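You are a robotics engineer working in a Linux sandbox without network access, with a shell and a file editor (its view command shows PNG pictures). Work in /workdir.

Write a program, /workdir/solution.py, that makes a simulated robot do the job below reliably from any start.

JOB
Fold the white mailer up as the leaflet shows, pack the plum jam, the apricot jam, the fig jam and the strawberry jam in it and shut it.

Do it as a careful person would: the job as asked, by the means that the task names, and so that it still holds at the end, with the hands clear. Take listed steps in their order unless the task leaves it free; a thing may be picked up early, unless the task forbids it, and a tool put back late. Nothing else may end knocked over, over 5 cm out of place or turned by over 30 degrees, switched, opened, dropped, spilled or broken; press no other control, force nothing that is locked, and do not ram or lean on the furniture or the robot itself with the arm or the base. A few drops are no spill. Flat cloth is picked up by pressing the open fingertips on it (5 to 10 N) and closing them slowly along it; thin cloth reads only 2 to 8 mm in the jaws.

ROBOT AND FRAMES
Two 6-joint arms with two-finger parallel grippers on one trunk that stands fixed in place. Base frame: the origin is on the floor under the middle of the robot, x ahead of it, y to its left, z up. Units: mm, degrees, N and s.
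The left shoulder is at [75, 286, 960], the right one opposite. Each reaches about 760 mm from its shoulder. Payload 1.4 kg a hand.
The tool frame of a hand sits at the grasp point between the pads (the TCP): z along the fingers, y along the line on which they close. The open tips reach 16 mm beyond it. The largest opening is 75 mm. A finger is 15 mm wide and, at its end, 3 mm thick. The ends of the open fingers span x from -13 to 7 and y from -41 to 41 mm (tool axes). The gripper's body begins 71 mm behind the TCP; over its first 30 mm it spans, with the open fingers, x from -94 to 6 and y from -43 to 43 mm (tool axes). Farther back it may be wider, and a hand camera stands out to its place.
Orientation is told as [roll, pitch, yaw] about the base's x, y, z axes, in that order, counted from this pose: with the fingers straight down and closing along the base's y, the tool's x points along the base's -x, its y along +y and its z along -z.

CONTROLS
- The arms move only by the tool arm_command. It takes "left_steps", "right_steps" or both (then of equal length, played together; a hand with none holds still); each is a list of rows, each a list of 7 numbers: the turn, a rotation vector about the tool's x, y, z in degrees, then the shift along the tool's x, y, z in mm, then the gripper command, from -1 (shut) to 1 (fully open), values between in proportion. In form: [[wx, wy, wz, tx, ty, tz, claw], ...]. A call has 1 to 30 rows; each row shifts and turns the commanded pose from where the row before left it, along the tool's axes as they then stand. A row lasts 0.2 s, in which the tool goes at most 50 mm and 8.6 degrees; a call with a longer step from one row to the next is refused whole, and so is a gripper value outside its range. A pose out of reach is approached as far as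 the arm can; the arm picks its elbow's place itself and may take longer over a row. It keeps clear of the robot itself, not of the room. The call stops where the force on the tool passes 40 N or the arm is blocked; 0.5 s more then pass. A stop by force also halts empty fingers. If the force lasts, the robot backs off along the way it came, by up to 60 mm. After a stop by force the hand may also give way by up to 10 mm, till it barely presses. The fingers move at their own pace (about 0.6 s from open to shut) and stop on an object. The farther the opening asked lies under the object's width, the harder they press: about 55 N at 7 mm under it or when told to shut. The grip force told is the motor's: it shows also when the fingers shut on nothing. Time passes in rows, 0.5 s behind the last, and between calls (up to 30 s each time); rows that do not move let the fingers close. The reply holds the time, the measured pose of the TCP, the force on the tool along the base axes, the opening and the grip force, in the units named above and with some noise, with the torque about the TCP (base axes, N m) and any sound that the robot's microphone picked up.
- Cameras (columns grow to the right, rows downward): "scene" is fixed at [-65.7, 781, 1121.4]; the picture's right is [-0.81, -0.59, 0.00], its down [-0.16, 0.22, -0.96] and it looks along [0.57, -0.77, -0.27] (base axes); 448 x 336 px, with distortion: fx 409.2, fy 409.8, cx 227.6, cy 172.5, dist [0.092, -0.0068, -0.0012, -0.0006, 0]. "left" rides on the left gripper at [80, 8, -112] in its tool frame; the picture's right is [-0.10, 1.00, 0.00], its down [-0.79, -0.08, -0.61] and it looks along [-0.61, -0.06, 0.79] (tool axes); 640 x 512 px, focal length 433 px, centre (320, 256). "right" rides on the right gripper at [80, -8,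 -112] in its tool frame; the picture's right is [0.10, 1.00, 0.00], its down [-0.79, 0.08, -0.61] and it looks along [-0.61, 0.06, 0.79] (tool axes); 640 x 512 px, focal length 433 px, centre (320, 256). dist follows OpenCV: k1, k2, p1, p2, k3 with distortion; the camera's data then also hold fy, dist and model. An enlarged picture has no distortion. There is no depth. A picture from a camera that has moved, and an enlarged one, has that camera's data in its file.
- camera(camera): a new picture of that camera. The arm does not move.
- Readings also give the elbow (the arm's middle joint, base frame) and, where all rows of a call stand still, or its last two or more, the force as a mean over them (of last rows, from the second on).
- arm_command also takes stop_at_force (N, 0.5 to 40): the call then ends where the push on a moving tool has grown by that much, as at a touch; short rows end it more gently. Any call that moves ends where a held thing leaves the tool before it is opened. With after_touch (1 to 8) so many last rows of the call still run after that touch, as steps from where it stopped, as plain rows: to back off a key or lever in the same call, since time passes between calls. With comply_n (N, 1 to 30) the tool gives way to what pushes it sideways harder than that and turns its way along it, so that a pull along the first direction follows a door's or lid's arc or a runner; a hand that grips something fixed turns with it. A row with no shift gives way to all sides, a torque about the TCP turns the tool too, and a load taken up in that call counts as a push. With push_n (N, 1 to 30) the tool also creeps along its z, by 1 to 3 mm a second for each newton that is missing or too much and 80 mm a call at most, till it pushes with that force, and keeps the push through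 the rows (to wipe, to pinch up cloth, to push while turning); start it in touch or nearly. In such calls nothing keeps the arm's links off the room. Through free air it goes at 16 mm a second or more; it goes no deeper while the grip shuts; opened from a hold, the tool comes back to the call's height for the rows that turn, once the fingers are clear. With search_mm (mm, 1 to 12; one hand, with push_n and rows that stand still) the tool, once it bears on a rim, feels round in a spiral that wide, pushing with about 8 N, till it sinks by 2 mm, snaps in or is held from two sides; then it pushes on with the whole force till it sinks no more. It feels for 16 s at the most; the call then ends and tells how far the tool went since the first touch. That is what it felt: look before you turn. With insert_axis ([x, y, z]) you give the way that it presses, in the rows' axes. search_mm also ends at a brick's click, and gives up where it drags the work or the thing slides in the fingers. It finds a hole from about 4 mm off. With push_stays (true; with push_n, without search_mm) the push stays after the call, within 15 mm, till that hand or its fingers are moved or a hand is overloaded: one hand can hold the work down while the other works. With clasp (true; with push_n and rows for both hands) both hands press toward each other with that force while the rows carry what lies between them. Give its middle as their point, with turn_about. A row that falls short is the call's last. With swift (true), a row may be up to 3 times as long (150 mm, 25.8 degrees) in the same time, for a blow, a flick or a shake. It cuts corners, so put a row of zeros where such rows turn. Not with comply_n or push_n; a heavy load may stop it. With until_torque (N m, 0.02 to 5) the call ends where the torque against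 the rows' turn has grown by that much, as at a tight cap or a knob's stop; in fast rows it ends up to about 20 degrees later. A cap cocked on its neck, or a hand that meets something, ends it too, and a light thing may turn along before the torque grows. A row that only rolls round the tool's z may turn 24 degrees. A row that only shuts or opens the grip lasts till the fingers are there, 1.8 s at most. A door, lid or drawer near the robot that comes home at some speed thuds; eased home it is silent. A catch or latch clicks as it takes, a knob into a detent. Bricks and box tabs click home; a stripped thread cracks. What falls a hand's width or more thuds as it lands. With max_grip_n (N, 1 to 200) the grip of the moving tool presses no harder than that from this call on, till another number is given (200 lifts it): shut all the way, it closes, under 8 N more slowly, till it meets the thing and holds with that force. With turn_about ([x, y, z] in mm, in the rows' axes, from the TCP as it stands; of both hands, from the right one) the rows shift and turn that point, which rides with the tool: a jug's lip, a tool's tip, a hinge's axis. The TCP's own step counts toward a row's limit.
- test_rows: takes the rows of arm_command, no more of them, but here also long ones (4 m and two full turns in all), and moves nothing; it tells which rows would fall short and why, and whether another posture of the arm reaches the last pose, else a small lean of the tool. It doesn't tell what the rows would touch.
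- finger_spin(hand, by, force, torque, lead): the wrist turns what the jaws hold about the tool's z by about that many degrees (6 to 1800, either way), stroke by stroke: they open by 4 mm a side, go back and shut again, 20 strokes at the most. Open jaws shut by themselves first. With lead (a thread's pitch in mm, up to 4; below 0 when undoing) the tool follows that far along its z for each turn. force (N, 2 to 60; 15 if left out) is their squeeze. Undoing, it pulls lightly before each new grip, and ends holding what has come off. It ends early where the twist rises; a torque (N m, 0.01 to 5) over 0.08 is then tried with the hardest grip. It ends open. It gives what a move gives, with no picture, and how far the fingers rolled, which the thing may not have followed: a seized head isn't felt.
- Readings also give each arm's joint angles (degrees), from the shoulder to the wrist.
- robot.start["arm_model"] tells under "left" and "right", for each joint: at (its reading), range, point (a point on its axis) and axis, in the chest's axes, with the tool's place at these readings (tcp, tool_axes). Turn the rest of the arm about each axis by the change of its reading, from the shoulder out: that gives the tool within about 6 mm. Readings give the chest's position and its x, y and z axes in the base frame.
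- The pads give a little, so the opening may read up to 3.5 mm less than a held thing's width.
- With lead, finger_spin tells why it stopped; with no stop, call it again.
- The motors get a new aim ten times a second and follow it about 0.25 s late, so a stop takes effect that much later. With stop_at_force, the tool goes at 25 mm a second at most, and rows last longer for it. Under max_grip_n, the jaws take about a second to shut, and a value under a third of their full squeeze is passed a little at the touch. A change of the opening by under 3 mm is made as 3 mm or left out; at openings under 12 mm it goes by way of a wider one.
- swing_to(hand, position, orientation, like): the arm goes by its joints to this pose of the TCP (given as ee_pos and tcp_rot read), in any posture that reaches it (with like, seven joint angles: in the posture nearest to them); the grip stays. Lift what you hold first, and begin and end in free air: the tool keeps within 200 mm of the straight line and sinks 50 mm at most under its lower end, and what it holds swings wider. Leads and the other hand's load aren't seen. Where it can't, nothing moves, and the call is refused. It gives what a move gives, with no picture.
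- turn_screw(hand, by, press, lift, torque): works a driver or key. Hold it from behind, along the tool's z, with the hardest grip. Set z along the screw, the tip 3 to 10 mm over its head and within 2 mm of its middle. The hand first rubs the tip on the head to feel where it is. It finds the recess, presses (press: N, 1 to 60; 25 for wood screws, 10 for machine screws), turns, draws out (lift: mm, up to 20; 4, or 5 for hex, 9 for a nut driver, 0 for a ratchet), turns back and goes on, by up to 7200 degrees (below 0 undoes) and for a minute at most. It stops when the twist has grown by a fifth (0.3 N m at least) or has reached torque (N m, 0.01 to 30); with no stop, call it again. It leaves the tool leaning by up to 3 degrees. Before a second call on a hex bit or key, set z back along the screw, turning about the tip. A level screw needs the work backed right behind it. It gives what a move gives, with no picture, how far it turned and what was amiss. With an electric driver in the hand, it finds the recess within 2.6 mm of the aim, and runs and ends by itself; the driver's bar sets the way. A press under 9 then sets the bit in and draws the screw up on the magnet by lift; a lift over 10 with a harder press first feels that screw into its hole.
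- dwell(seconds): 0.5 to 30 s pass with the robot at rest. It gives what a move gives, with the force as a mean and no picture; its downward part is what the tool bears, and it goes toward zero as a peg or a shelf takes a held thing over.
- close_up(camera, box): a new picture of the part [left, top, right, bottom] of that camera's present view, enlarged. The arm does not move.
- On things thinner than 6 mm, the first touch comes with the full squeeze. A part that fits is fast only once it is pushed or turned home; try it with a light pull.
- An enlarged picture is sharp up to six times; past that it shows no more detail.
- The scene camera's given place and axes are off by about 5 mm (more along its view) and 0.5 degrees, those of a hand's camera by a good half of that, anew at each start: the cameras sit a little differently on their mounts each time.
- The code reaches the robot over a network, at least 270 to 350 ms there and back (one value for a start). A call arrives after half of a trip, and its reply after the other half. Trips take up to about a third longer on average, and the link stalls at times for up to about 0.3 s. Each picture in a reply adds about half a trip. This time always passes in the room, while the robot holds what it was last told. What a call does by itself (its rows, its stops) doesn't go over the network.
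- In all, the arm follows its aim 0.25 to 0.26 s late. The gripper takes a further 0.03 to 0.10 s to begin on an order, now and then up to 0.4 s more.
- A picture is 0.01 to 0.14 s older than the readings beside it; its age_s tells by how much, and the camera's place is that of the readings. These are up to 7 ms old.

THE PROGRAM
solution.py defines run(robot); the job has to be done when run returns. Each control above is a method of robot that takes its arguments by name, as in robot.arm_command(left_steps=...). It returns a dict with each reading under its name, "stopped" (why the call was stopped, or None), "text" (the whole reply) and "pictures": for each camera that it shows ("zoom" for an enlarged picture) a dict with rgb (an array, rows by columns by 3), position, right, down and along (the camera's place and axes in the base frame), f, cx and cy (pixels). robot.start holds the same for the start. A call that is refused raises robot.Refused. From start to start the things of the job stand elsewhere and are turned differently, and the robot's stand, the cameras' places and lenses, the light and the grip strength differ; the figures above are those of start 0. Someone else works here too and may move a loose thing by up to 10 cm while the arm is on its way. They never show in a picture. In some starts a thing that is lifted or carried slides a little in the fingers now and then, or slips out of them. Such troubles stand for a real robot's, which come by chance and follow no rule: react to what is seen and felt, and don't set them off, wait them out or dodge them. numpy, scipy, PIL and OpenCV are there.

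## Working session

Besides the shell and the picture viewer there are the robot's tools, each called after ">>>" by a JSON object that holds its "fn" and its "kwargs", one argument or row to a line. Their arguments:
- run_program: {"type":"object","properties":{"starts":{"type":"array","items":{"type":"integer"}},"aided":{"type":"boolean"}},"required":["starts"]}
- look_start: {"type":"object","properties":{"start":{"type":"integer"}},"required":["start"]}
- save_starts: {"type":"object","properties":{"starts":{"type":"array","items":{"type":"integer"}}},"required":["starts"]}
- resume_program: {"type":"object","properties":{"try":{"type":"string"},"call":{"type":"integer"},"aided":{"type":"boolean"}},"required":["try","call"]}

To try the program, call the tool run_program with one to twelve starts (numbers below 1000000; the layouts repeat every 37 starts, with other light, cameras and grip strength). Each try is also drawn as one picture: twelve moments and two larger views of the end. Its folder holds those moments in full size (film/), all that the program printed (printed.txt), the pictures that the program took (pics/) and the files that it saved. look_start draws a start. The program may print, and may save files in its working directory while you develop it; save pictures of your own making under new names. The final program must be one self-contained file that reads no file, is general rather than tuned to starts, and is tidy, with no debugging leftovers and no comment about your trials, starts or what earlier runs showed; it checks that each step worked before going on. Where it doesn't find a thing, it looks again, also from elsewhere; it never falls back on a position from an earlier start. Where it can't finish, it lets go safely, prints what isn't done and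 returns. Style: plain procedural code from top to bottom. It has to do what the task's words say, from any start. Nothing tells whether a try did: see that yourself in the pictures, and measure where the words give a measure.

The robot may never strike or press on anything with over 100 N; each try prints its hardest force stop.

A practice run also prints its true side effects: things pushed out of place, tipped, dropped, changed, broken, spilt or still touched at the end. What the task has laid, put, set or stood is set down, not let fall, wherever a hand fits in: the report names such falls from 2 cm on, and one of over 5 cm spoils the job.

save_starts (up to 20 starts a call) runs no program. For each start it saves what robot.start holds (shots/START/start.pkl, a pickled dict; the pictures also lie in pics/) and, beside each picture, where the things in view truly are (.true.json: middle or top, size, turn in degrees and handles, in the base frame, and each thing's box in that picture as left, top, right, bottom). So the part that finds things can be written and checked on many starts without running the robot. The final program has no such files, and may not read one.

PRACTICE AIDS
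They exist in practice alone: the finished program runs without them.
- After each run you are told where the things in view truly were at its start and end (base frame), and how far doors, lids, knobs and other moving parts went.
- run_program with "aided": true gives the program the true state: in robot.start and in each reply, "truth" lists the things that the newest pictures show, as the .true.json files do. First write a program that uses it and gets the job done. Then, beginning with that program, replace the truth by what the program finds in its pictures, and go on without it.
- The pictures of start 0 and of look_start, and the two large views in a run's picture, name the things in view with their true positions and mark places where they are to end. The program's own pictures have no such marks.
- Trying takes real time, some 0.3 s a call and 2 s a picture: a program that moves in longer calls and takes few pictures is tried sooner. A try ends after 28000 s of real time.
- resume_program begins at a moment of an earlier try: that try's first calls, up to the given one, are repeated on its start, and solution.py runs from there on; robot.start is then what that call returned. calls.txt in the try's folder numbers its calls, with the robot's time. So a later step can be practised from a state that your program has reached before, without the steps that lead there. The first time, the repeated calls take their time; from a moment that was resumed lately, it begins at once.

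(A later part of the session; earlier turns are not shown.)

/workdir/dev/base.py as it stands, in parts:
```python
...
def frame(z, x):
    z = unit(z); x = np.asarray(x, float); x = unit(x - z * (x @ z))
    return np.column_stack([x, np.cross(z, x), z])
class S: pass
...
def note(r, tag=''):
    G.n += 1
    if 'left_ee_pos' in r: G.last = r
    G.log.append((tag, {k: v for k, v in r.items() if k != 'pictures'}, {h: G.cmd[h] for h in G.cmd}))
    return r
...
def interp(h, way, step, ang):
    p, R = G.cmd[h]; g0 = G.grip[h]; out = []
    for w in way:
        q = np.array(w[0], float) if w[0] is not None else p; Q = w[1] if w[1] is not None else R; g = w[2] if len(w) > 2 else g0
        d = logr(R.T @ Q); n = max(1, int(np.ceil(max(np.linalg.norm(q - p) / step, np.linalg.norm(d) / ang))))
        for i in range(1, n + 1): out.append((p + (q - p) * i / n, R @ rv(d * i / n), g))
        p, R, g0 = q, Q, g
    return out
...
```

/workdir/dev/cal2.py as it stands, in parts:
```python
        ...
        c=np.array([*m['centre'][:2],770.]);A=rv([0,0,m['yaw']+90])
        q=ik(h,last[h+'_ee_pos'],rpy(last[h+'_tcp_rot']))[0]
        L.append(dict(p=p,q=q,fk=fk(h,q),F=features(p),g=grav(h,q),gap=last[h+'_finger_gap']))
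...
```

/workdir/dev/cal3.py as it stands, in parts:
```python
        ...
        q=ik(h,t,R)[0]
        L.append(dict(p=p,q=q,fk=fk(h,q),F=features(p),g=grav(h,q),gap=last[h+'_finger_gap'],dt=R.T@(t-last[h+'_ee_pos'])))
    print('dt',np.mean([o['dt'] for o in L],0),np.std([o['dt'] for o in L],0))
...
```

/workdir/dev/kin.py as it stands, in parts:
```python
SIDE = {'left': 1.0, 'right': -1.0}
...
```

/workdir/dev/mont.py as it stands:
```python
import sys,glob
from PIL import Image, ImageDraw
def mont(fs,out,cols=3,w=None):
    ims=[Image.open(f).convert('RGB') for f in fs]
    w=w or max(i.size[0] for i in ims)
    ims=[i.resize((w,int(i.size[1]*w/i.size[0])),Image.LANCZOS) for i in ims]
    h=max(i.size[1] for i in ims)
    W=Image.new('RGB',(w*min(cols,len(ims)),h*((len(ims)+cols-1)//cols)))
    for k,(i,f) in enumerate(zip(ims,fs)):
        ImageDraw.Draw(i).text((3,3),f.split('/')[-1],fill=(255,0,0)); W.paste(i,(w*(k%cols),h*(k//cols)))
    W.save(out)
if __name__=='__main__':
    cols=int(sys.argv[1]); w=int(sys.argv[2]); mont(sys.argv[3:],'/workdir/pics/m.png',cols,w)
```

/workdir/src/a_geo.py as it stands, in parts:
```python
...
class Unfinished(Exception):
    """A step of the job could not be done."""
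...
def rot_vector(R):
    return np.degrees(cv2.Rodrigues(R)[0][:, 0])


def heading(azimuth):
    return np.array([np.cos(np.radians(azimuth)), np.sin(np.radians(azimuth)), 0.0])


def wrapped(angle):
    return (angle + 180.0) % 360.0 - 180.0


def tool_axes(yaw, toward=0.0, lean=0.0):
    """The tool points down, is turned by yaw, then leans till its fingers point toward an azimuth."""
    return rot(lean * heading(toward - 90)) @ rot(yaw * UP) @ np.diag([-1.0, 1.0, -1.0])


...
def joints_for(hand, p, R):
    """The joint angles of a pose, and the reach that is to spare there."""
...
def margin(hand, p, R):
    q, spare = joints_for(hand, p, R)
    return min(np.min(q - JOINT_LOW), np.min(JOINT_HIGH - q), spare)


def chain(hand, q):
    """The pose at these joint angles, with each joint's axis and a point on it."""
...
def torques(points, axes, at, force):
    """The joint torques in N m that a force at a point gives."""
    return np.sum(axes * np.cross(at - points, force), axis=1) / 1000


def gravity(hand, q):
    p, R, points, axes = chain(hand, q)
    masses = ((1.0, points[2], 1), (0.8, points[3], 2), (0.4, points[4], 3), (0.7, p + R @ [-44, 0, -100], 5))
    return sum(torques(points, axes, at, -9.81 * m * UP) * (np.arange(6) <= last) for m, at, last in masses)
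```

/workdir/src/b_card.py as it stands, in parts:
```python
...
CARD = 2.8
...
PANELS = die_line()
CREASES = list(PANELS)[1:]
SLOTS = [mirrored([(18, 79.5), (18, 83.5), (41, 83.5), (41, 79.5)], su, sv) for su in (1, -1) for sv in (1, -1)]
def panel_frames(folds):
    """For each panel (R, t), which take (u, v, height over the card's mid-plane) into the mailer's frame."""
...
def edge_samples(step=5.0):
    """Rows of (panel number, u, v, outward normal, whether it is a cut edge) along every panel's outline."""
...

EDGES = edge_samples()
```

View /workdir/pics/m.png

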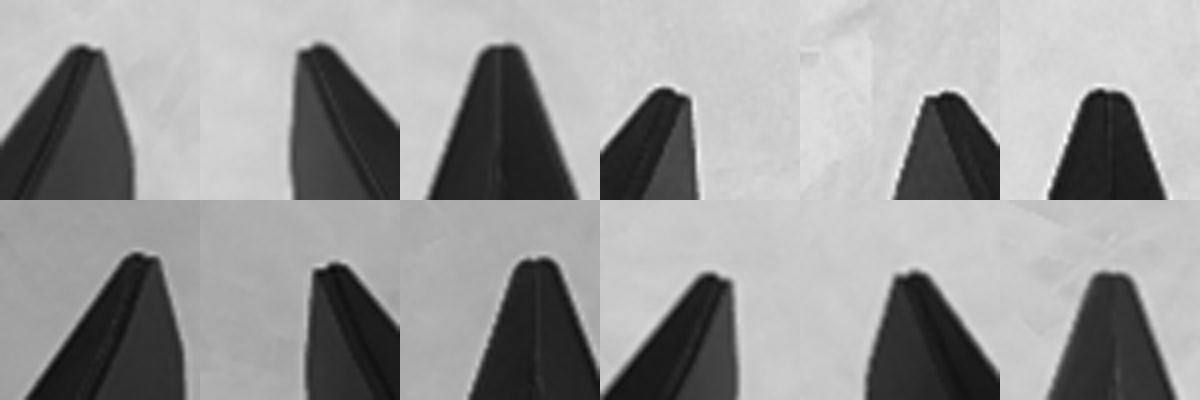

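```bash
cd /workdir/src
python3 - <<'E'
s=open('b_card.py').read()
s=s.replace('''EDGES = edge_samples()
''','''def panel_raster():
    """The panel number at each half millimetre of the blank, from u = -130 and v = -230; 255 is air."""
    raster = np.full((920, 860), 255, np.uint8)
    for k, outline in [*enumerate(p[3] for p in PANELS.values()), *((255, slot) for slot in SLOTS)]:
        cv2.fillPoly(raster, [np.int32(np.round((np.array(outline) + [130, 230]) * 2))], k)
    return raster


EDGES = edge_samples()
RASTER = panel_raster()
''')
open('b_card.py','w').write(s)
E
cat > c_est.py <<'E'
# ---------------------------------------------------------------- what is known, and how well
# One vector S.x with its covariance S.P holds, for each arm, how the true joints differ from their readings and
# how the camera sits; then the mailer's place on the table and the angle of each crease.

OFFSET, FLEX, SLACK, LAG, PLAY, MOUNT = (np.arange(a, b) for a, b in ((0, 6), (6, 10), (10, 12), (12, 18), (18, 24), (24, 30)))
ARM = {'left': np.arange(30), 'right': 30 + np.arange(30)}
BOX = 60 + np.arange(3)
FOLD = {name: 63 + k for k, name in enumerate(CREASES)}
PLAY_SPREAD = 0.22
ARM_SPREAD = np.r_[[1.5, 2, 2, 2, 2, 2], [0.15, 0.3, 0.6, 0.6], [0.4, 0.4], [0.25] + [0.1] * 5, [PLAY_SPREAD] * 6,
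                   [2.5, 2, 3, 0.3, 0.3, 0.3]]


def begin_estimate():
    S.x = np.zeros(63 + len(CREASES))
    S.x[BOX] = 420, 200, 0
    S.P = np.diag(np.r_[ARM_SPREAD, ARM_SPREAD, [200, 200, 90], np.zeros(len(CREASES))] ** 2)


def expect(index, value, spread):
    """Replaces what was known about these numbers."""
    S.x[index] = value
    S.P[index, :] = 0
    S.P[:, index] = 0
    S.P[index, index] = np.square(spread)


def doubt(index, spread):
    S.P[index, index] += np.square(spread)


def folds(x):
    return {name: x[k] for name, k in FOLD.items()}


def fold(name):
    return S.x[FOLD[name]]


def box_frame(x):
    return np.array([*x[BOX[:2]], TABLE]), rot(x[BOX[2]] * UP)


def world(point):
    origin, A = box_frame(S.x)
    return origin + np.asarray(point, float) @ A.T


def joint_error(x, hand, load, way):
    """True minus read joint angles, under these gravity torques and after moving this way."""
    a = x[ARM[hand]]
    return (a[OFFSET] + a[PLAY] + a[LAG] * way + np.r_[0, a[FLEX], 0] * load
            + np.r_[0, 0, 0, a[SLACK], 0] * np.tanh(load / 0.1))


def read_joints(hand):
    roll, pitch, yaw = S.reading[hand + '_tcp_rot']
    R = rot([0, 0, yaw]) @ rot([0, pitch, 0]) @ rot([roll, 0, 0]) @ tool_axes(0)
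    return joints_for(hand, np.array(S.reading[hand + '_ee_pos'], float), R)[0]


def true_pose(hand):
    q = read_joints(hand)
    return chain(hand, q + joint_error(S.x, hand, gravity(hand, q), S.way[hand]))[:2]


def gap(hand):
    return S.reading[hand + '_finger_gap']


def update(residuals, prior, free, scale, noise):
    """Moves S.x to where it best explains residuals(x), outliers aside; returns the covariance there."""
    mean, P = prior
    free = free[np.diag(P)[free] > 1e-8]
    for _ in range(2):
        r = residuals(S.x)
        J = np.zeros((len(r), len(mean)))
        for k in free:
            x = S.x.copy()
            x[k] += 0.01
            J[:, k] = (residuals(x) - r) / 0.01
        weighted = J.T / (noise ** 2 * (1 + (r / scale) ** 2))
        posterior = np.linalg.solve(np.eye(len(mean)) + P @ weighted @ J, P)
        S.x = mean + posterior @ weighted @ (J @ (S.x - mean) - r)
    return (posterior + posterior.T) / 2


# ---------------------------------------------------------------- pictures

FINGER = np.array([(x, y, z) for z, back, thick in ((16, -4, 3), (-11, -23, 7), (-37, -42, 18), (-51, -58, 25), (-62, -75, 25))
                   for x in (back, 6) for y in (0, thick)], float)


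def camera_mount(x, hand):
    """The camera's place and its right, down and along axes in the tool's frame."""
    s = SIDE[hand]
    along = np.array([-0.6095, -0.0597 * s, 0.7906])
    right = np.array([-0.0975 * s, 0.9952, 0.0])
    a = x[ARM[hand]][MOUNT]
    return a[:3] + [80, 7.85 * s, -111.45], rot(a[3:]) @ np.column_stack([right, np.cross(along, right), along])


def camera_pose(x, view):
    p, R = chain(view.hand, view.q + joint_error(x, view.hand, view.load, view.way))[:2]
    place, axes = camera_mount(x, view.hand)
    return p + R @ place, R @ axes


def project(view, camera, points):
    local = (points - camera[0]) @ camera[1]
    return view.centre + view.f * local[..., :2] / np.maximum(local[..., 2:], 1.0)


def rays(view, camera, pixels):
    flat = (pixels - view.centre) / view.f
    return np.concatenate([flat, np.ones_like(flat[..., :1])], axis=-1) @ camera[1].T


def sample(image, pixels):
    """The image's values at these pixels, zero beyond its border."""
    pixels = np.float32(pixels)
    values = cv2.remap(image, pixels.reshape(len(pixels), -1, 2), None, cv2.INTER_LINEAR)
    return values.reshape(pixels.shape[:-1] + image.shape[2:])


def make_view(hand, picture):
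    """A hand camera's picture with the arm's state, its log brightness and warmth, and where the gripper is not."""
    q = read_joints(hand)
    logs = np.log(cv2.GaussianBlur(picture['rgb'].astype(np.float32), (0, 0), 0.7) + 12)
    view = SimpleNamespace(hand=hand, q=q, load=gravity(hand, q), way=S.way[hand].copy(), gap=gap(hand), rgb=picture['rgb'],
                           f=picture['f'], centre=np.array([picture['cx'], picture['cy']]) - 0.5,
                           bright=logs.mean(axis=2), warm=logs[..., 0] - logs[..., 2])
    view.clear = np.ones(view.bright.shape, np.float32)
    view.clear[385:] = 0
    for s in (1, -1):
        finger = project(view, camera_mount(S.x, hand), (FINGER + [0, view.gap / 2, 0]) * [1, s, 1])
        for k in range(0, len(FINGER) - 4, 4):
            cv2.fillConvexPoly(view.clear, cv2.convexHull(np.int32(finger[k:k + 8])), 0)
    view.clear = cv2.erode(view.clear, np.ones((15, 15)), borderValue=0)
    return view


def look(hand):
    return make_view(hand, S.robot.camera(camera=hand)['pictures'][hand])


def fit_fingertips(views):
    """Finds how the camera sits on its gripper from where the open fingertips show in these views."""
    view = views[0]
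    grey = np.percentile([v.rgb.mean(axis=2) for v in views], 70, axis=0).astype(np.float32)
    tips = np.array([[5.7, s * (view.gap / 2 + 2), 15.6] for s in (1, -1)])
    seen = []
    for u, v in np.int32(project(view, camera_mount(S.x, view.hand), tips)) - 25:
        patch = cv2.resize(grey[v:v + 60, u:u + 50], None, fx=4, fy=4)
        dark = patch < (np.percentile(patch[-30:], 10) + np.median(patch[:40])) / 2
        labels = cv2.connectedComponents(np.uint8(dark))[1]
        rows, columns = np.nonzero(labels == np.bincount(labels[-8:][dark[-8:]], minlength=1).argmax())
        seen.append([u + columns[rows < rows.min() + 10].mean() / 4 - 0.4, v + rows.min() / 4 - 0.5])
    S.P = update(lambda x: (project(view, camera_mount(x, view.hand), tips) - seen).ravel(),
                 (S.x, S.P), ARM[view.hand][MOUNT], 25, 1.0)


def panel_poses(x):
    origin, A = box_frame(x)
    frames = panel_frames(folds(x))
    return np.array([A @ frames[name][0] for name in PANELS]), np.array([origin + A @ frames[name][1] for name in PANELS])


def on_panels(poses, panel, points):
    return np.einsum('nij,nj->ni', poses[0][panel], points) + poses[1][panel]


def first_panel(poses, eye, directions):
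    """The number of the panel that each ray meets first, or -1."""
    first, nearest = np.full(directions.shape[:-1], -1), np.full(directions.shape[:-1], np.inf)
    for k, (R, t) in enumerate(zip(*poses)):
        start, along = (eye - t) @ R, directions @ R
        depth = -start[2] / np.where(np.abs(along[..., 2]) < 1e-9, 1e-9, along[..., 2])
        cell = np.int32(np.clip((start[:2] + depth[..., None] * along[..., :2] + [130.25, 230.25]) * 2, 0, [859, 919]))
        hit = (RASTER[cell[..., 1], cell[..., 0]] == k) & (depth > 0) & (depth < nearest)
        first[hit], nearest[hit] = k, depth[hit]
    return first


def cardness(view):
    """For each pixel 1 where it looks like white card, -1 where it is coloured, 0 where it is dark or hidden."""
    top = np.percentile(view.bright[view.clear > 0], 90)
    return np.clip((0.27 - view.warm) / 0.1, -1, 1) * np.clip((view.bright - top + 1.0) / 0.3, 0, 1) * view.clear


def table_grid(middle, half, cell):
    steps = np.arange(-half, half + 1e-6, cell)
    x, y = np.meshgrid(middle[0] + steps, middle[1] + steps)
    return np.dstack([x, y, np.full_like(x, TABLE)])


def search_mailer(views, span, turn):
    """Slides and turns the mailer's shape over the table as the views show it; returns the best pose and its score."""
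    cell, half = 4.0, 320.0
    cameras = [camera_pose(S.x, view) for view in views]
    origin = box_frame(S.x)[0]
    grid = table_grid(origin, half + span, cell)
    seen = sum(sample(cardness(view), project(view, camera, grid)) for view, camera in zip(views, cameras))
    shape = np.float32(first_panel(panel_poses(S.x), cameras[0][0], table_grid(origin, half, cell) - cameras[0][0]) >= 0)
    rim = cv2.dilate(shape, np.ones((11, 11))) - shape
    core = cv2.erode(shape, np.ones((11, 11)))
    template = shape - 0.7 * core - rim
    best = (-np.inf,)
    for angle in np.arange(-turn, turn + 1e-6, 3.0):
        M = cv2.getRotationMatrix2D((half / cell, half / cell), -angle, 1)
        scores = cv2.matchTemplate(np.float32(np.clip(seen, -1, 1)), cv2.warpAffine(template, M, template.shape), cv2.TM_CCORR)
        _, score, _, (column, row) = cv2.minMaxLoc(scores)
        best = max(best, (score / np.abs(template).sum(), column * cell - span, row * cell - span, angle))
    return S.x[BOX] + best[1:], best[0]


def match_edges(view, reach):
    """Finds the mailer's outline against the table within reach pixels of where it should be."""
    camera, poses = camera_pose(S.x, view), panel_poses(S.x)
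    panel = EDGES[:, 0].astype(int)
    facing = np.sign(np.sum((camera[0] - poses[1]) * poses[0][:, :, 2], axis=1))
    points = np.c_[EDGES[:, 1:3], facing[panel] * CARD / 2]
    outward = np.c_[EDGES[:, 3:5], np.zeros(len(EDGES))]

    def pixels(local):
        return project(view, camera, on_panels(poses, panel, local))

    at = pixels(points)
    normal = (pixels(points + np.cross(outward, UP)) - at)[:, ::-1] * [1, -1]
    normal /= np.linalg.norm(normal, axis=1, keepdims=True) + 1e-9
    normal *= np.sign(np.sum(normal * (pixels(points + outward) - at), axis=1, keepdims=True))
    middle = pixels(points * [1, 1, 0])
    inside, outside = (first_panel(poses, camera[0], rays(view, camera, middle + d * normal)) for d in (-4, 4))
    use = (inside == panel) & (outside < 0) & (sample(view.clear, at) > 0.99)
    if use.sum() < 10:
        return None
    panel, points, at, normal = panel[use], points[use], at[use], normal[use]
    steps = np.arange(-reach - 3, reach + 6.01, 0.5)
    line = at[:, None] + steps[:, None] * normal[:, None]
    bright, warm = sample(view.bright, line), sample(view.warm, line)
    white = np.percentile(warm[:, :4], 35)
    card = np.clip(1 - (warm - white - 0.08) / 0.3, 0, 1)
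    drop = (card[:, :-4] - card[:, 4:])[:, :-6] * (bright[:, :-10] > np.median(bright[:, :4]) - 0.7)
    k, rows = np.clip(drop.argmax(axis=1), 1, drop.shape[1] - 2), np.arange(len(drop))
    before, peak, after = drop[rows, k - 1], drop[rows, k], drop[rows, k + 1]
    offset = steps[k + 2] + 0.25 * np.clip((before - after) / np.minimum(before - 2 * peak + after, -1e-6), -2, 2)
    found = (peak > 0.2) & (warm[rows, k + 10] > white + 0.2) & (bright[rows, k + 10] > bright[rows, k] - 1.6)
    return SimpleNamespace(panel=panel[found], points=points[found], normal=normal[found], tried=panel,
                           target=(at + offset[:, None] * normal)[found])


def edge_residuals(x, view, edges):
    at = project(view, camera_pose(x, view), on_panels(panel_poses(x), edges.panel, edges.points))
    return np.sum((at - edges.target) * edges.normal, axis=1)


def fit_view(view, reaches=(14, 7, 4), guess=None):
    """Refines the estimate by one view, starting from a guess at the mailer's pose if one is given.

    Returns the share of the outline in view that fits; a view that fits badly changes nothing.
    """
    prior = (S.x, S.P)
    free = np.r_[ARM[view.hand], BOX, list(FOLD.values())]
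    if guess is not None:
        corners = np.array([[u, v, 0.0] for u in (-80, 120) for v in (-120, 120)])

        def corner_pixels(x):
            origin, A = box_frame(x)
            return project(view, camera_pose(x, view), origin + corners @ A.T).ravel()

        S.x = S.x.copy()
        S.x[BOX] = guess
        target = corner_pixels(S.x)
        update(lambda x: corner_pixels(x) - target, prior, free, 1e3, 2.0)
    for reach in reaches:
        edges = match_edges(view, reach)
        if edges is None or len(edges.panel) < 15:
            S.x = prior[0]
            return 0.0
        P = update(lambda x: edge_residuals(x, view, edges), prior, free, max(reach / 3, 1.2), max(reach / 2, 2.5))
    share = np.sum(np.abs(edge_residuals(S.x, view, edges)) < 2) / len(edges.tried)
    S.x, S.P = (S.x, P) if share > 0.25 else prior
    return share


E
cat > d_move.py <<'E'
# ---------------------------------------------------------------- moving

def aim(pose, grip=None, force=(0, 0, 0)):
    """A way point: the true pose, the opening in mm and the force that the tool is to give there."""
    return SimpleNamespace(p=np.asarray(pose[0], float), R=pose[1], grip=grip, force=np.asarray(force, float))


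def take_reading(reply):
    S.reading = reply
    for hand in SIDE:
        q = read_joints(hand)
        kept = np.ones(len(S.x))
        kept[ARM[hand][PLAY]] = np.exp(-np.abs(q - S.joints[hand]) / 30)
        S.x = S.x * kept
        S.P = S.P * np.outer(kept, kept) + np.diag((1 - kept ** 2) * PLAY_SPREAD ** 2)
        S.way[hand] = np.clip(S.way[hand] + (q - S.joints[hand]) / 0.4, -1, 1)
        S.joints[hand] = q


def forget_aim(hand):
    S.command[hand] = chain(hand, read_joints(hand))[:2]
    S.aim[hand] = aim(true_pose(hand), S.aim[hand].grip if hand in S.aim else gap(hand))


def rows_through(hand, points):
    """Rows for arm_command, with the arm's errors and its give under each point's force allowed for."""
    rows, way, last = [], S.way[hand], joints_for(hand, S.aim[hand].p, S.aim[hand].R)[0]
    for point in points:
        q = joints_for(hand, point.p, point.R)[0]
        way, last = np.clip(way + (q - last) / 0.4, -1, 1), q
        give = np.degrees(torques(*chain(hand, q)[2:], point.p + TIP * point.R[:, 2], point.force) / JOINT_STIFFNESS)
        p, R = chain(hand, q - joint_error(S.x, hand, gravity(hand, q), way) + give)[:2]
        p0, R0 = S.command[hand]
        turn, shift = rot_vector(R0.T @ R), p - p0
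        count = int(max(np.linalg.norm(turn) / 8.5, np.linalg.norm(shift) / 49)) + 1
        for k in range(count):
            step = (R0 @ rot(turn * k / count)).T @ shift / count
            rows.append([*map(float, turn / count), *map(float, step), float(min(point.grip / 37.5 - 1, 1))])
        S.command[hand], S.aim[hand] = (p, R), point
    return rows


def between(hand, points, step):
    """The way points with straight steps of at most this length filled in."""
    last, out = S.aim[hand], []
    for point in points:
        grip = last.grip if point.grip is None else point.grip
        turn = rot_vector(last.R.T @ point.R)
        count = int(max(np.linalg.norm(point.p - last.p) / step, np.linalg.norm(turn) / min(7, step / 2),
                        np.linalg.norm(point.force - last.force) / 3)) + 1
        for share in np.arange(1, count + 1) / count:
            out.append(aim((last.p + (point.p - last.p) * share, last.R @ rot(turn * share)), grip,
                           last.force + (point.force - last.force) * share))
        last = out[-1]
    return out


def move(step=30.0, rest=1, **ways):
    """Takes one hand or both through their way points; tells whether the move ran to its end."""
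    filled = {hand: between(hand, points, step) for hand, points in ways.items()}
    for hand, points in filled.items():
        if min(margin(hand, point.p, point.R) for point in points) < -1:
            raise Unfinished(f'the {hand} arm cannot reach where it has to go')
    rows = {hand: rows_through(hand, points) for hand, points in filled.items()}
    count = max(map(len, rows.values())) + rest
    for own in rows.values():
        own += [[0.0] * 6 + own[-1][6:]] * (count - len(own))
    for first in range(0, count, 30):
        reply = S.robot.arm_command(**{hand + '_steps': own[first:first + 30] for hand, own in rows.items()})
        take_reading(reply)
        if reply['stopped'] or 'out of reach' in reply['text']:
            for hand in ways:
                forget_aim(hand)
            return False
    return True


def swing(hand, pose, grip=None, floor=TABLE + 150):
    """Way points that turn the joints evenly to a pose, with the TCP kept over a height between the ends."""
    start, end = joints_for(hand, S.aim[hand].p, S.aim[hand].R)[0], joints_for(hand, *pose)[0]
    count = int(np.abs(end - start).max() / 5) + 1
    points = [aim(chain(hand, start + (end - start) * k / count)[:2], grip) for k in range(1, count + 1)]
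    return points


def view_pose(target, distance, R):
    """The pose with these axes from which the camera sees the target just beyond the fingertips."""
    return target - R @ (np.array([80, 0, -111]) + distance * np.array([-0.44, 0, 0.9])), R


def begin(robot):
    S.robot, S.reading = robot, robot.start
    begin_estimate()
    S.joints = {hand: read_joints(hand) for hand in SIDE}
    S.way = {hand: np.zeros(6) for hand in SIDE}
    S.command, S.aim = {}, {}
    for hand in SIDE:
        forget_aim(hand)


E
cat > /tmp/t1.py <<'E'
import pickle,json,time,sys
for f in ['a_geo','b_card','c_est','d_move']: exec(open(f'/workdir/src/{f}.py').read())
np.set_printoptions(precision=1,suppress=True,linewidth=200)
for s in range(37):
    d=pickle.load(open(f'/workdir/shots/{s}/start.pkl','rb'))
    begin(SimpleNamespace(start=d)); t=time.time()
    m=[t for c in ('scene','left') for t in json.load(open(f'/workdir/shots/{s}/pics/000_{c}.true.json'))['things'] if t['name']=='white mailer'][0]
    v=make_view('left',d['pictures']['left'])
    g,sc=search_mailer([v],240,180); t1=time.time()-t
    sh=fit_view(v,(20,10,6,4),g)
    e=S.x[BOX]-[*m['centre'][:2],m['yaw']+90]; e[2]=wrapped(e[2])
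    print(s,round(sc,2),round(sh,2),e,round(t1,1),round(time.time()-t,1),end=' | ' if s%2==0 else '\n')
E
python3 /tmp/t1.py
```

```text
0 0.5 0.86 [-18.  -12.8   1.3] 0.6 0.8 | 1 0.53 0.95 [ 4.6 -2.6 -0.2] 0.4 0.6
2 0.38 0.75 [-5.4  1.9  1.3] 0.3 0.5 | 3 0.53 0.9 [ -8.  -17.9  -4.2] 0.4 0.6
4 0.41 0.83 [-7.6 -3.  -0. ] 0.4 0.6 | 5 0.5 0.88 [-3.   0.4  0.9] 0.4 0.7
6 0.4 0.87 [-3.7 -9.5  0.2] 0.4 0.6 | 7 0.62 0.88 [ 9.8 -2.7 -2.7] 0.3 0.5
8 0.47 0.88 [-4.3  1.1 -0.4] 0.4 0.6 | 9 0.4 0.9 [-17.2  -7.    2. ] 0.4 0.5
10 0.43 0.9 [ 5.  -4.  -1.2] 0.4 0.5 | 11 0.5 0.9 [-2.7 -7.2 -1.6] 0.4 0.6
12 0.56 0.87 [21.2 -1.2 -4.1] 0.4 0.6 | 13 0.5 0.9 [-2.3 -5.  -1.3] 0.4 0.6
14 0.56 0.94 [-1.4  0.1  1.4] 0.4 0.6 | 15 0.45 0.81 [-15.1  -0.6   0.9] 0.4 0.6
16 0.39 0.78 [-4.9  0.4  1.3] 0.4 0.6 | 17 0.52 0.7 [-2.9 -1.2 -1.4] 0.4 0.6
18 0.51 0.92 [-4.8  0.1 -3.6] 0.4 0.5 | 19 0.43 0.92 [-3.4 -6.6 -1.2] 0.3 0.5
20 0.5 0.72 [-10.2   1.2   2.1] 0.4 0.6 | 21 0.49 0.82 [9.5 4.1 0.9] 0.3 0.5
22 0.43 0.85 [ 1.4 -3.2  0.1] 0.3 0.5 | 23 0.49 0.85 [-9.9 -5.8 -2.1] 0.3 0.5
24 0.52 0.94 [-14.   -6.5  -2.5] 0.4 0.5 | 25 0.53 0.95 [ 4.  -2.7  2.2] 0.4 0.5
26 0.52 0.92 [-4.2 -3.9 -1.8] 0.3 0.5 | 27 0.59 0.88 [-9.   6.3 -1.3] 0.3 0.5
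28 0.49 0.81 [-5.4 -1.7 -1. ] 0.4 0.5 | 29 0.56 0.84 [11.3  3.8  0.7] 0.4 0.5
30 0.47 0.83 [8.  2.4 0.3] 0.4 0.6 | 31 0.53 0.74 [-5.3 -4.2 -3.5] 0.3 0.5
32 0.54 0.87 [ 6.6  1.  -0.3] 0.3 0.5 | 33 0.55 0.93 [ 7.9 -4.9 -1.1] 0.3 0.5
34 0.57 0.95 [11.1 -5.3 -1.4] 0.3 0.5 | 35 0.59 0.76 [-0.6  7.2  3.3] 0.3 0.5
36 0.55 0.85 [ 5.  -3.9  1.1] 0.3 0.5 | 
```

```bash
cd /workdir
cat > dev/h.py <<'E'
# ---- dev harness
import pickle, time
np.set_printoptions(precision=1,suppress=True,linewidth=220)
LOG=open('log.txt','w')
D=SimpleNamespace(n=0,T={},views=0,ref=None,verbose=True)
def say(*a): print(*a,file=LOG,flush=True)
SHORT={'front wall':'front','back wall':'back','lid':'lid','tuck flap':'tuck'}
for _n,_s in (('left',1),('right',-1)):
    for _a,_b in (('outer wall','outer'),('wall top','top'),('inner wall','inner'),('front ear','front ear'),('back ear','back ear'),('lid wing','wing')): SHORT[f'{_n} {_a}']=(_b,_s)
def nm(k): return k if isinstance(k,str) else ''.join(w[0] for w in k[0].split())+'.LR'[k[1]]
def tfolds(): return {SHORT[n[13:]]:t['now'] for n,t in D.T.items() if 'now' in t and n[13:] in SHORT}
def tbox():
    m=D.T.get('white mailer')
    return None if m is None else np.array([*m['centre'][:2],m['yaw']+90])
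def tstate():
    m=D.T.get('white mailer')
    if m is None: return ''
    return ' '.join(f'{nm(k)}={v:.0f}'+('' if 'white mailer '+[a for a,b in SHORT.items() if b==k][0] in D.fresh else '?') for k,v in tfolds().items() if abs(v)>1.5)+f" B{tbox()}"+(f" tilt{m['tilt']} z{m['centre'][2]}" if m['tilt'] else '')
def local(p):
    o,A=box_frame(S.x); return (p-o)@A
class Spy:
    def __init__(s,r): s.r=r; s.start=r.start; s.eat(r.start)
    def eat(s,r):
        if 'truth' in r: D.fresh={t['name'] for t in r['truth']}
        for t in r.get('truth',[]): D.T[t['name']]=t
    def __getattr__(s,k):
        def f(**a):
            r=getattr(s.r,k)(**a); D.n+=1; s.eat(r)
            for l in r['text'].split('\n'):
                if k=='arm_command' and l.strip() and not l.startswith(('left_','right_','chest','clock')) and 'joints allow' not in l: say('   !!',D.n,l[:200])
            return r
        return f
def st(tag='',*hands):
    o=[]
    for h in hands:
        p,R=true_pose(h); a=S.aim[h]; A=box_frame(S.x)[1]
        o+=[h[0],local(p+TIP*R[:,2]),'e',(p+TIP*R[:,2]-a.p-TIP*a.R[:,2])@A,'F',np.array(S.reading[h+'_contact_force'])@A,'g',gap(h)]
    say(D.n,tag,*o,tstate())
def snap(size=110,at=(0,0,50)):
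    p=S.robot.start['pictures']['scene'] if 'scene' in S.robot.start.get('pictures',{}) else D.scene
    D.scene={k:v for k,v in p.items() if k!='rgb'}
    d=world(at)-p['position']; u=p['cx']+p['f']*(d@p['right'])/(d@p['along']); v=p['cy']+p['f']*(d@p['down'])/(d@p['along'])
    h=size*p['f']/(d@p['along'])
    S.robot.close_up(camera='scene',box=[int(max(0,u-h*4/3)),int(max(0,v-h)),int(min(448,u+h*4/3)),int(min(336,v+h))])
def checkpoint(name):
    pickle.dump(({k:v for k,v in vars(S).items() if k!='robot'},vars(D)),open(f'cp_{name}.pkl','wb')); say('== checkpoint',name,'call',D.n)
def resume(robot,tr,name):
    a,b=pickle.load(open(f'/workdir/runs/{tr}/cp_{name}.pkl','rb'))
    vars(S).update(a); vars(D).update(b); S.robot=Spy(robot)
def sync():
    """box pose and folds from the truth, relative to the moment of the first call"""
    if D.ref is None: D.ref=S.x[BOX]-tbox()
    expect(BOX,tbox()+D.ref,[1,1,.5])
    for k,v in tfolds().items(): expect(FOLD[k],v,1)
_look=look
def look(hand):
    v=_look(hand); D.views+=1
    pickle.dump((dict(vars(v),bright=None,warm=None,clear=None),S.x,S.P,tbox(),tfolds(),D.T),open(f'v{D.n:03d}.pkl','wb'))
    return v
_fit_view=fit_view
def fit_view(view,*a,**k):
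    p0=true_pose(view.hand)[0]; b0=S.x[BOX].copy(); l0=local(p0)
    r=_fit_view(view,*a,**k)
    if D.verbose: say(D.n,'fit',view.hand[0],round(r,2),'hand in box moved',local(true_pose(view.hand)[0])-l0,'box',S.x[BOX],'true',tbox())
    return r
E
cat > dev/mk.sh <<'E'
#!/bin/bash
cd /workdir; cat src/[a-y]_*.py dev/h.py "$@" > solution.py; python3 -m py_compile solution.py
E
cat > dev/last.sh <<'E'
#!/bin/bash
# last.sh [cols w pattern]
cd /workdir; R=$(ls -dt runs/* | head -1); echo $R; cat $R/log.txt; tail -5 $R/printed.txt; F=$(ls $R/pics/*${3:-zoom}*.png 2>/dev/null| grep -v /000_); [ -n "$F" ] && python3 dev/mont.py ${1:-4} ${2:-400} $F
E
cat > src/e_find.py <<'E'
# ---------------------------------------------------------------- finding the blank, and the arms' errors with it

def park(hand):
    s = SIDE[hand]
    move(**{hand: swing(hand, (np.array([290, 480 * s, 970]), tool_axes(20 * s)), 75)})


def outward(hand, point):
    """The azimuth from the arm's foot to a point."""
    return np.degrees(np.arctan2(point[1] - 300 * SIDE[hand], point[0] - 60))


def calibrate(hand):
    """Looks at the flat blank in several postures."""
    middle = world([20, 0, 0])
    middle[0] = np.clip(middle[0], 380, 450)
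    views = []
    if hand == 'left':
        plans = [(0, 0, 0, 300), (80, 0, 15, 240), (60, 90, 25, 240), (0, -90, 25, 240), (-80, 0, 10, 260),
                 (-70, -90, 20, 220), (0, 90, 25, 220), (0, 180, 10, 240), (0, 0, 25, 240)]
    else:
        middle[1] = min(middle[1] - 50, 200)
        plans = [(0, 0, 20, 300), (-90, 0, 30, 240), (-90, 0, 42, 220), (-50, 20, 35, 240), (50, -20, 35, 240), (90, 0, 38, 240)]
    azimuth = outward(hand, middle)
    for yaw, toward, lean, distance in plans:
        for nearer in range(0, 200, 20):
            pose = view_pose(middle - nearer * heading(azimuth), distance, tool_axes(azimuth + yaw, azimuth + toward, lean))
            if margin(hand, *pose) > 4:
                move(rest=2, **{hand: swing(hand, pose, 75)})
                views.append(look(hand))
                if len(views) == 1:
                    fit_view(views[0], (20, 10, 6, 4), search_mailer(views, 60, 9)[0])
                else:
                    fit_view(views[-1], (24, 14, 7, 4))
                break
    fit_fingertips(views)


E
cat > dev/e7.py <<'E'
def run(robot):
    begin(Spy(robot))
    v=make_view('left',robot.start['pictures']['left'])
    fit_view(v,(20,10,6,4),search_mailer([v],240,180)[0])
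    park('right'); calibrate('left'); park('left'); calibrate('right')
    for h in SIDE: say(h,np.round(S.x[ARM[h]],2).tolist())
    snap(200); checkpoint('cal')
E
dev/mk.sh dev/e7.py
```

```text
(no output)
```

>>> {"fn": "run_program", "kwargs": {
  "starts": [35],
  "aided": true
}}

```text
start 35: the program ran to its end; ended at 79 s after 34 calls; force stops 0; side effects: none; picture: runs/014_start35/film.png
truly, at the start (base frame, mm): white mailer middle [388.0, 149.0, 771.0], turned -86.0 degrees; plum jam middle [497.0, -108.0, 799.0], turned -120.0 degrees; white mailer inside top [392.0, 149.0, 773.0], turned -86.0 degrees; apricot jam middle [443.0, -167.0, 799.0], turned -144.0 degrees; fig jam middle [502.0, -221.0, 799.0], turned -120.0 degrees; strawberry jam middle [556.0, -162.0, 799.0], turned -144.0 degrees; white mailer front wall middle [300.0, 142.0, 771.0], turned to 0.0 degrees (shut 90.0, open 0.0); white mailer right front ear middle [309.0, 32.0, 771.0], turned to -0.0 degrees (shut 90.0, open 0.0); white mailer right inner wall middle [402.0, -40.0, 771.0], turned to 0.0 degrees (shut 90.0, open 0.0); white mailer right wall top middle [400.0, -6.0, 771.0], turned to 0.0 degrees (shut 90.0, open 0.0); white mailer right outer wall middle [397.0, 29.0, 771.0], turned to -0.0 degrees (shut 90.0, open 0.0); jam tray middle [499.0, -164.0, 776.0], turned -132.0 degrees; white mailer left front ear middle [293.0, 252.0, 771.0], turned to -0.0 degrees (shut 90.0, open 0.0); white mailer left outer wall middle [379.0, 268.0, 771.0], turned to -0.0 degrees (shut 90.0, open 0.0); white mailer back wall middle [477.0, 155.0, 771.0], turned to -0.0 degrees (shut 90.0, open 0.0); white mailer right back ear middle [484.0, 45.0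, 771.0], turned to 0.0 degrees (shut 90.0, open 0.0)
truly, at the end (base frame, mm): white mailer middle [388.0, 149.0, 771.0], turned -86.0 degrees; plum jam middle [497.0, -108.0, 799.0], turned -120.0 degrees; white mailer inside top [392.0, 149.0, 773.0], turned -86.0 degrees; apricot jam middle [443.0, -167.0, 799.0], turned -144.0 degrees; fig jam middle [502.0, -221.0, 799.0], turned -120.0 degrees; strawberry jam middle [556.0, -162.0, 799.0], turned -144.0 degrees; white mailer right outer wall middle [397.0, 29.0, 771.0], turned to -0.0 degrees (shut 90.0, open 0.0); white mailer right wall top middle [400.0, -6.0, 771.0], turned to 0.0 degrees (shut 90.0, open 0.0); white mailer right front ear middle [309.0, 32.0, 771.0], turned to -0.0 degrees (shut 90.0, open 0.0); white mailer right inner wall middle [402.0, -40.0, 771.0], turned to 0.0 degrees (shut 90.0, open 0.0); white mailer right back ear middle [484.0, 45.0, 771.0], turned to 0.0 degrees (shut 90.0, open 0.0); white mailer front wall middle [300.0, 142.0, 771.0], turned to 0.0 degrees (shut 90.0, open 0.0); white mailer back wall middle [477.0, 155.0, 771.0], turned to -0.0 degrees (shut 90.0, open 0.0); white mailer right lid wing middle [572.0, 62.0, 771.0], turned to 0.0 degrees (shut 90.0, open 0.0); white mailer lid middle [564.0, 162.0, 771.0], turned to -0.0 degrees (shut 90.0, open 0.0); jam tray middle [499.0, -164.0, 776.0], turned -132.0 degrees
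truly, parts that move: white mailer front wall turns from 90 (shut) to 0 (open) degrees: 0 at the start, 0 to 0 on the way, 0 at the end; white mailer right front ear turns from 90 (shut) to 0 (open) degrees: -0 at the start, -0 to -0 on the way, -0 at the end; white mailer right inner wall turns from 90 (shut) to 0 (open) degrees: 0 at the start, 0 to 0 on the way, 0 at the end; white mailer right wall top turns from 90 (shut) to 0 (open) degrees: 0 at the start, 0 to 0 on the way, 0 at the end; white mailer right outer wall turns from 90 (shut) to 0 (open) degrees: -0 at the start, -0 to -0 on the way, -0 at the end; white mailer left front ear turns from 90 (shut) to 0 (open) degrees: -0 at the start, -0 to -0 on the way, -0 at the end; white mailer left outer wall turns from 90 (shut) to 0 (open) degrees: -0 at the start, -0 to -0 on the way, -0 at the end; white mailer back wall turns from 90 (shut) to 0 (open) degrees: -0 at the start, -0 to -0 on the way, -0 at the end
```

```bash
cd /workdir; dev/last.sh 6 300 '[lr][ei]'
```

```text
runs/014_start35
0 fit l 0.76 hand in box moved [34.6 61.5 -7.1] box [387.4 156.2   7.3] true [388. 149.   4.]
3 fit l 0.85 hand in box moved [-4.2  0.2  2.6] box [383.3 158.6   6.2] true [388. 149.   4.]
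5 fit l 0.89 hand in box moved [-2.7  2.5 -0.2] box [387.6 155.8   5.8] true [388. 149.   4.]
7 fit l 0.84 hand in box moved [ 0.5  0.6 -1.5] box [388.3 154.6   5.1] true [388. 149.   4.]
9 fit l 0.7 hand in box moved [ 0.5 -1.2  0.9] box [389.  154.9   4.9] true [388. 149.   4.]
11 fit l 0.63 hand in box moved [-0.7 -0.5  0.3] box [389.7 155.    4.8] true [388. 149.   4.]
13 fit l 0.45 hand in box moved [-0.5 -0.   0.6] box [389.3 155.3   4.8] true [388. 149.   4.]
15 fit l 0.8 hand in box moved [-0.1 -0.   1.3] box [389.1 155.8   4.7] true [388. 149.   4.]
17 fit l 0.81 hand in box moved [ 0.2  1.2 -0.5] box [388.9 155.7   4.7] true [388. 149.   4.]
19 fit l 0.51 hand in box moved [ 0.5 -0.1  0.6] box [388.9 155.7   4.6] true [388. 149.   4.]
23 fit r 0.88 hand in box moved [  5.2  10.9 -12. ] box [386.7 153.5   4.1] true [388. 149.   4.]
25 fit r 0.83 hand in box moved [-0.4 -3.8 -1.7] box [387.4 155.5   4.4] true [388. 149.   4.]
27 fit r 0.64 hand in box moved [-0.   1.   3.7] box [387.  155.1   4.3] true [388. 149.   4.]
29 fit r 0.76 hand in box moved [-0.2  0.8  0.9] box [386.7 154.5   4.1] true [388. 149.   4.]
31 fit r 0.83 hand in box moved [ 1.2 -1.8  0.2] box [387.5 155.8   4.5] true [388. 149.   4.]
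33 fit r 0.87 hand in box moved [-1.4  2.5  1.3] box [387.8 156.8   4.6] true [388. 149.   4.]
left [-0.03, -0.18, 0.5, -1.06, 2.09, -2.5, -0.01, 0.13, 0.07, 0.01, 0.15, 0.05, -0.12, 0.0, -0.02, 0.0, 0.02, -0.0, -0.01, -0.05, -0.01, -0.0, 0.06, 0.04, -2.05, -0.24, 1.5, -0.13, -0.47, 0.08]
right [0.2, 1.16, -0.68, -0.1, -0.34, 1.15, 0.05, -0.09, 0.09, -0.06, -0.0, -0.17, -0.04, -0.01, 0.03, 0.01, 0.04, 0.02, 0.11, 0.01, -0.06, 0.02, -0.1, 0.02, -3.5, -0.21, 8.34, -0.08, 0.12, -0.36]
== checkpoint cal call 34
```

```bash
cd /workdir
cat >> dev/h.py <<'E'
from scipy.spatial import cKDTree
def _boxpts(lo,hi,d=9):
    g=np.stack(np.meshgrid(*[np.linspace(a,b,int((b-a)/d)+2) for a,b in zip(lo,hi)],indexing='ij'),-1).reshape(-1,3)
    return g[np.any((g==lo)|(g==hi),1)]
def _tube(a,b,r,d=12):
    a,b=np.array(a,float),np.array(b,float); L=np.linalg.norm(b-a); e=(b-a)/L; n=np.cross(e,[.3,.5,.8]); n/=np.linalg.norm(n); m=np.cross(e,n)
    return np.array([a+e*t+r*(n*np.cos(f)+m*np.sin(f)) for t in np.linspace(0,L,int(L/d)+2) for f in np.arange(0,6.28,d/r)])
_zs=np.arange(16,-67,-4.)
_back=np.interp(_zs,[-66,-51,-37,-11,16],[-85,-58,-42,-23,-4]); _th=np.interp(_zs,[-66,-51,-37,-11,16],[24,23.5,17,6.3,2.5])
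FPTS=np.array([(x,y,z) for z,b,t in zip(_zs,_back,_th) for x in np.linspace(b,6,int((6-b)/7)+2) for y in (0,t)])
BPTS=np.vstack([_boxpts([-94,-43,-95],[6,43,-66]),_boxpts([-70,-60,-92],[-15,60,-72]),_tube([-44,0,-95],[-44,0,-200],30)])
def hand_points(h,p,R,g):
    s=SIDE[h]; q=joints_for(h,p,R)[0]; P=chain(h,q)[2]
    f=np.vstack([(FPTS+[0,g/2,0])*[1,k,1] for k in (1,-1)])
    cam=np.vstack([_boxpts([64,8*s-14,-128],[96,8*s+14,-96]),_tube([-15,0,-140],[70,8*s,-120],7)])
    return dict(finger=p+f@R.T,body=p+BPTS@R.T,cam=p+cam@R.T,arm=np.vstack([_tube(P[4],P[3],36,20),_tube(P[3],P[2],32,20)]))
def card_gap(pts,skip=()):
    best=(99,None); poses=panel_poses(S.x)
    for k,(name,R,t) in enumerate(zip(PANELS,*poses)):
        if name in skip: continue
        l=(pts-t)@R; c=np.int32(np.clip((l[:,:2]+[130.25,230.25])*2,0,[859,919]))
        m=RASTER[c[:,1],c[:,0]]==k
        if m.any(): best=min(best,(np.abs(l[m,2]).min()-1.4,nm(name)),key=lambda a:a[0])
    return best
def clearances(aims):
    H={h:hand_points(h,a.p,a.R,a.grip) for h,a in aims.items()}; out={}
    A={h:np.vstack(list(v.values())) for h,v in H.items()}
    out['hands']=cKDTree(A['left']).query(A['right'],distance_upper_bound=99)[0].min()
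    for h,v in H.items():
        for part in ('body','cam','arm'):
            d,n=card_gap(v[part]); out[f'{h[0]} {part}-{n}']=d
            out[f'{h[0]} {part}-table']=v[part][:,2].min()-TABLE
        P=np.vstack([v['finger'],v['body'],v['cam']])
        out[f'{h[0]} stand']=np.maximum(P[:,0]-130,P[:,2]-900).min()
    return out
_move=move
def move(step=30.0,rest=1,**ways):
    F={h:between(h,w,step) for h,w in ways.items()}; n=max(map(len,F.values())); worst={}
    for i in range(n):
        for k,v in clearances({h:F[h][min(i,len(F[h])-1)] if h in F else S.aim[h] for h in SIDE}).items(): worst[k]=min(worst.get(k,99),v)
    bad={k:round(float(v)) for k,v in worst.items() if v<(12 if k=='hands' else 5)}
    if bad: say('   near',D.n+1,bad)
    for h,w in F.items():
        a=min(w,key=lambda a:margin(h,a.p,a.R))
        if margin(h,a.p,a.R)<3: say('   margin',h,a.p,joints_for(h,a.p,a.R))
    if worst['hands']<4: raise RuntimeError('hands')
    return _move(step,rest,**ways)
E
cat >> src/d_move.py <<'E'
def at(point, axes, grip=0.0, finger=0, force=(0, 0, 0)):
    """A way point told in the mailer's frame: where the fingertips are, or the inner edge of one of them."""
    A = box_frame(S.x)[1]
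    R = A @ axes
    return aim((world(point) - R @ [0, finger * (grip / 2 + 0.7), TIP], R), grip, A @ np.asarray(force, float))


def shifted(point, shift, grip=None):
    return aim((point.p + shift, point.R), point.grip if grip is None else grip)


E
cat > dev/e8.py <<'E'
def run(robot):
    resume(robot,'014_start35','cal'); sync()
    az=outward('right',world([20,-50,0]))-S.x[BOX[2]]
    RH=tool_axes(az+90,az+20,38)
    H=lambda z,f=0: at([25,-50,z],RH,0,force=[0,0,-f])
    move(right=[H(60),H(12)])
    move(8,right=[H(2),H(2,14)]); st('hold','right'); sync()
    R=tool_axes(-90,0,12); y=40; g=40
    # tool y = heading(yaw+90) = +u, so the near finger is -1
    P=lambda u,z,f=(0,0,0),R=R: at([u,y,z],R,g,-1,f)
    a=P(-128,70)
    move(left=swing('left',(a.p,a.R),g)+[P(-128,25)],rest=2)
    fit_view(look('left')); snap()
    move(8,left=[P(-126,0,(0,0,-3))]); st('down','left')
    move(3,left=[P(-117,0,(3,0,-2))]); st('in','left')
    def arc(a,r=59,f=2.5,R=R):
        c,s=np.cos(np.radians(a)),np.sin(np.radians(a))
        return P(-57.5-r*c-1.4*s,1.4+r*s-1.4*c,(f*c,0,-f*s*0),R)
    for a in (5,10,20,30,45):
        move(3,left=[arc(a)]); st(f'a{a}','left')
    snap()
    def release(R=R,back=50):
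        a=S.aim['left']; move(8,left=[shifted(a,box_frame(S.x)[1]@[-back,0,0])]); st('rel','left')
        S.robot.dwell(seconds=5); st('5s')
    checkpoint('a45')
    move(3,left=[arc(a) for a in (60,75,90)]); st('a90','left'); snap()
    move(3,left=[arc(90,50,0)]); st('a90','left')
    for a in (75,60,45):
        move(3,left=[arc(a,55,0)]); st(f'back{a}','left')
    S.robot.dwell(seconds=5); st('5s'); snap()
    checkpoint('b')
E
dev/mk.sh dev/e8.py
```

```text
(no output)
```

>>> {"fn": "resume_program", "kwargs": {
  "try": "014_start35",
  "call": 34,
  "aided": true
}}

```text
start 35: the program crashed; ended at 90 s after 5 calls; force stops 0; side effects: jam box is still touched; picture: runs/015_start35/film.png
truly, at the start (base frame, mm): white mailer middle [388.0, 149.0, 771.0], turned -86.0 degrees; plum jam middle [497.0, -108.0, 799.0], turned -120.0 degrees; white mailer inside top [392.0, 149.0, 773.0], turned -86.0 degrees; apricot jam middle [443.0, -167.0, 799.0], turned -144.0 degrees; fig jam middle [502.0, -221.0, 799.0], turned -120.0 degrees; strawberry jam middle [556.0, -162.0, 799.0], turned -144.0 degrees; white mailer front wall middle [300.0, 142.0, 771.0], turned to 0.0 degrees (shut 90.0, open 0.0); white mailer right front ear middle [309.0, 32.0, 771.0], turned to -0.0 degrees (shut 90.0, open 0.0); white mailer right inner wall middle [402.0, -40.0, 771.0], turned to 0.0 degrees (shut 90.0, open 0.0); white mailer right wall top middle [400.0, -6.0, 771.0], turned to 0.0 degrees (shut 90.0, open 0.0); white mailer right outer wall middle [397.0, 29.0, 771.0], turned to -0.0 degrees (shut 90.0, open 0.0); jam tray middle [499.0, -164.0, 776.0], turned -132.0 degrees; white mailer left front ear middle [293.0, 252.0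, 771.0], turned to -0.0 degrees (shut 90.0, open 0.0); white mailer left outer wall middle [379.0, 268.0, 771.0], turned to -0.0 degrees (shut 90.0, open 0.0); white mailer back wall middle [477.0, 155.0, 771.0], turned to -0.0 degrees (shut 90.0, open 0.0); white mailer right back ear middle [484.0, 45.0, 771.0], turned to 0.0 degrees (shut 90.0, open 0.0)
truly, at the end (base frame, mm): white mailer middle [388.0, 149.0, 771.0], turned -86.0 degrees; plum jam middle [497.0, -108.0, 799.0], turned -120.0 degrees; white mailer inside top [392.0, 149.0, 773.0], turned -86.0 degrees; fig jam middle [502.0, -221.0, 799.0], turned -120.0 degrees; strawberry jam middle [556.0, -162.0, 799.0], turned -144.0 degrees; white mailer right outer wall middle [397.0, 29.0, 771.0], turned to 0.0 degrees (shut 90.0, open 0.0); white mailer front wall middle [300.0, 142.0, 772.0], turned to 0.0 degrees (shut 90.0, open 0.0); white mailer right back ear middle [484.0, 45.0, 772.0], turned to 0.0 degrees (shut 90.0, open 0.0); white mailer left front ear middle [293.0, 252.0, 772.0], turned to -0.0 degrees (shut 90.0, open 0.0); white mailer right wall top middle [400.0, -6.0, 772.0], turned to -0.0 degrees (shut 90.0, open 0.0); white mailer back wall middle [477.0, 155.0, 771.0], turned to 0.0 degrees (shut 90.0, open 0.0); white mailer right front ear middle [309.0, 32.0, 771.0], turned to 0.0 degrees (shut 90.0, open 0.0); white mailer right inner wall middle [402.0, -40.0, 772.0], turned to -0.0 degrees (shut 90.0, open 0.0); white mailer left outer wall middle [380.0, 268.0, 772.0], turned to -0.0 degrees (shut 90.0, open 0.0); white mailer right lid wing middle [572.0, 62.0, 772.0], turned to -0.0 degrees (shut 90.0, open 0.0); white mailer left wall top middle [377.0, 303.0,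 772.0], turned to -0.0 degrees (shut 90.0, open 0.0)
truly, parts that move: white mailer front wall turns from 90 (shut) to 0 (open) degrees: 0 at the start, 0 to 0 on the way, 0 at the end; white mailer right front ear turns from 90 (shut) to 0 (open) degrees: -0 at the start, -0 to -0 on the way, 0 at the end; white mailer right inner wall turns from 90 (shut) to 0 (open) degrees: 0 at the start, 0 to 0 on the way, -0 at the end; white mailer right wall top turns from 90 (shut) to 0 (open) degrees: 0 at the start, 0 to 0 on the way, -0 at the end; white mailer right outer wall turns from 90 (shut) to 0 (open) degrees: -0 at the start, -0 to -0 on the way, 0 at the end; white mailer left front ear turns from 90 (shut) to 0 (open) degrees: -0 at the start, -0 to -0 on the way, -0 at the end; white mailer left outer wall turns from 90 (shut) to 0 (open) degrees: -0 at the start, -0 to -0 on the way, -0 at the end; white mailer back wall turns from 90 (shut) to 0 (open) degrees: -0 at the start, -0 to -0 on the way, 0 at the end
Traceback (most recent call last):
  File "solution.py", line 750, in run
    move(8,left=[P(-126,0,(0,0,-3))]); st('down','left')
    ~~~~^^^^^^^^^^^^^^^^^^^^^^^^^^^^^
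  File "solution.py", line 735, in move
    if worst['hands']<4: raise RuntimeError('hands')
                         ^^^^^^^^^^^^^^^^^^^^^^^^^^^
RuntimeError: hands
```

```bash
cd /workdir; dev/last.sh
```

```text
runs/015_start35
36 hold r [ 21.  -55.8  -5.9] e [-4.  -5.8 -7.9] F [-4.1 -3.8 20.5] g 0.0  B[388. 149.   4.]
38 fit l 0.68 hand in box moved [-0.  -1.7  0.3] box [387.8 156.3   4.5] true [388. 149.   4.]
   near 40 {'hands': 3}
    ~~~~^^^^^^^^^^^^^^^^^^^^^^^^^^^^^
  File "solution.py", line 735, in move
    if worst['hands']<4: raise RuntimeError('hands')
                         ^^^^^^^^^^^^^^^^^^^^^^^^^^^
RuntimeError: hands
```

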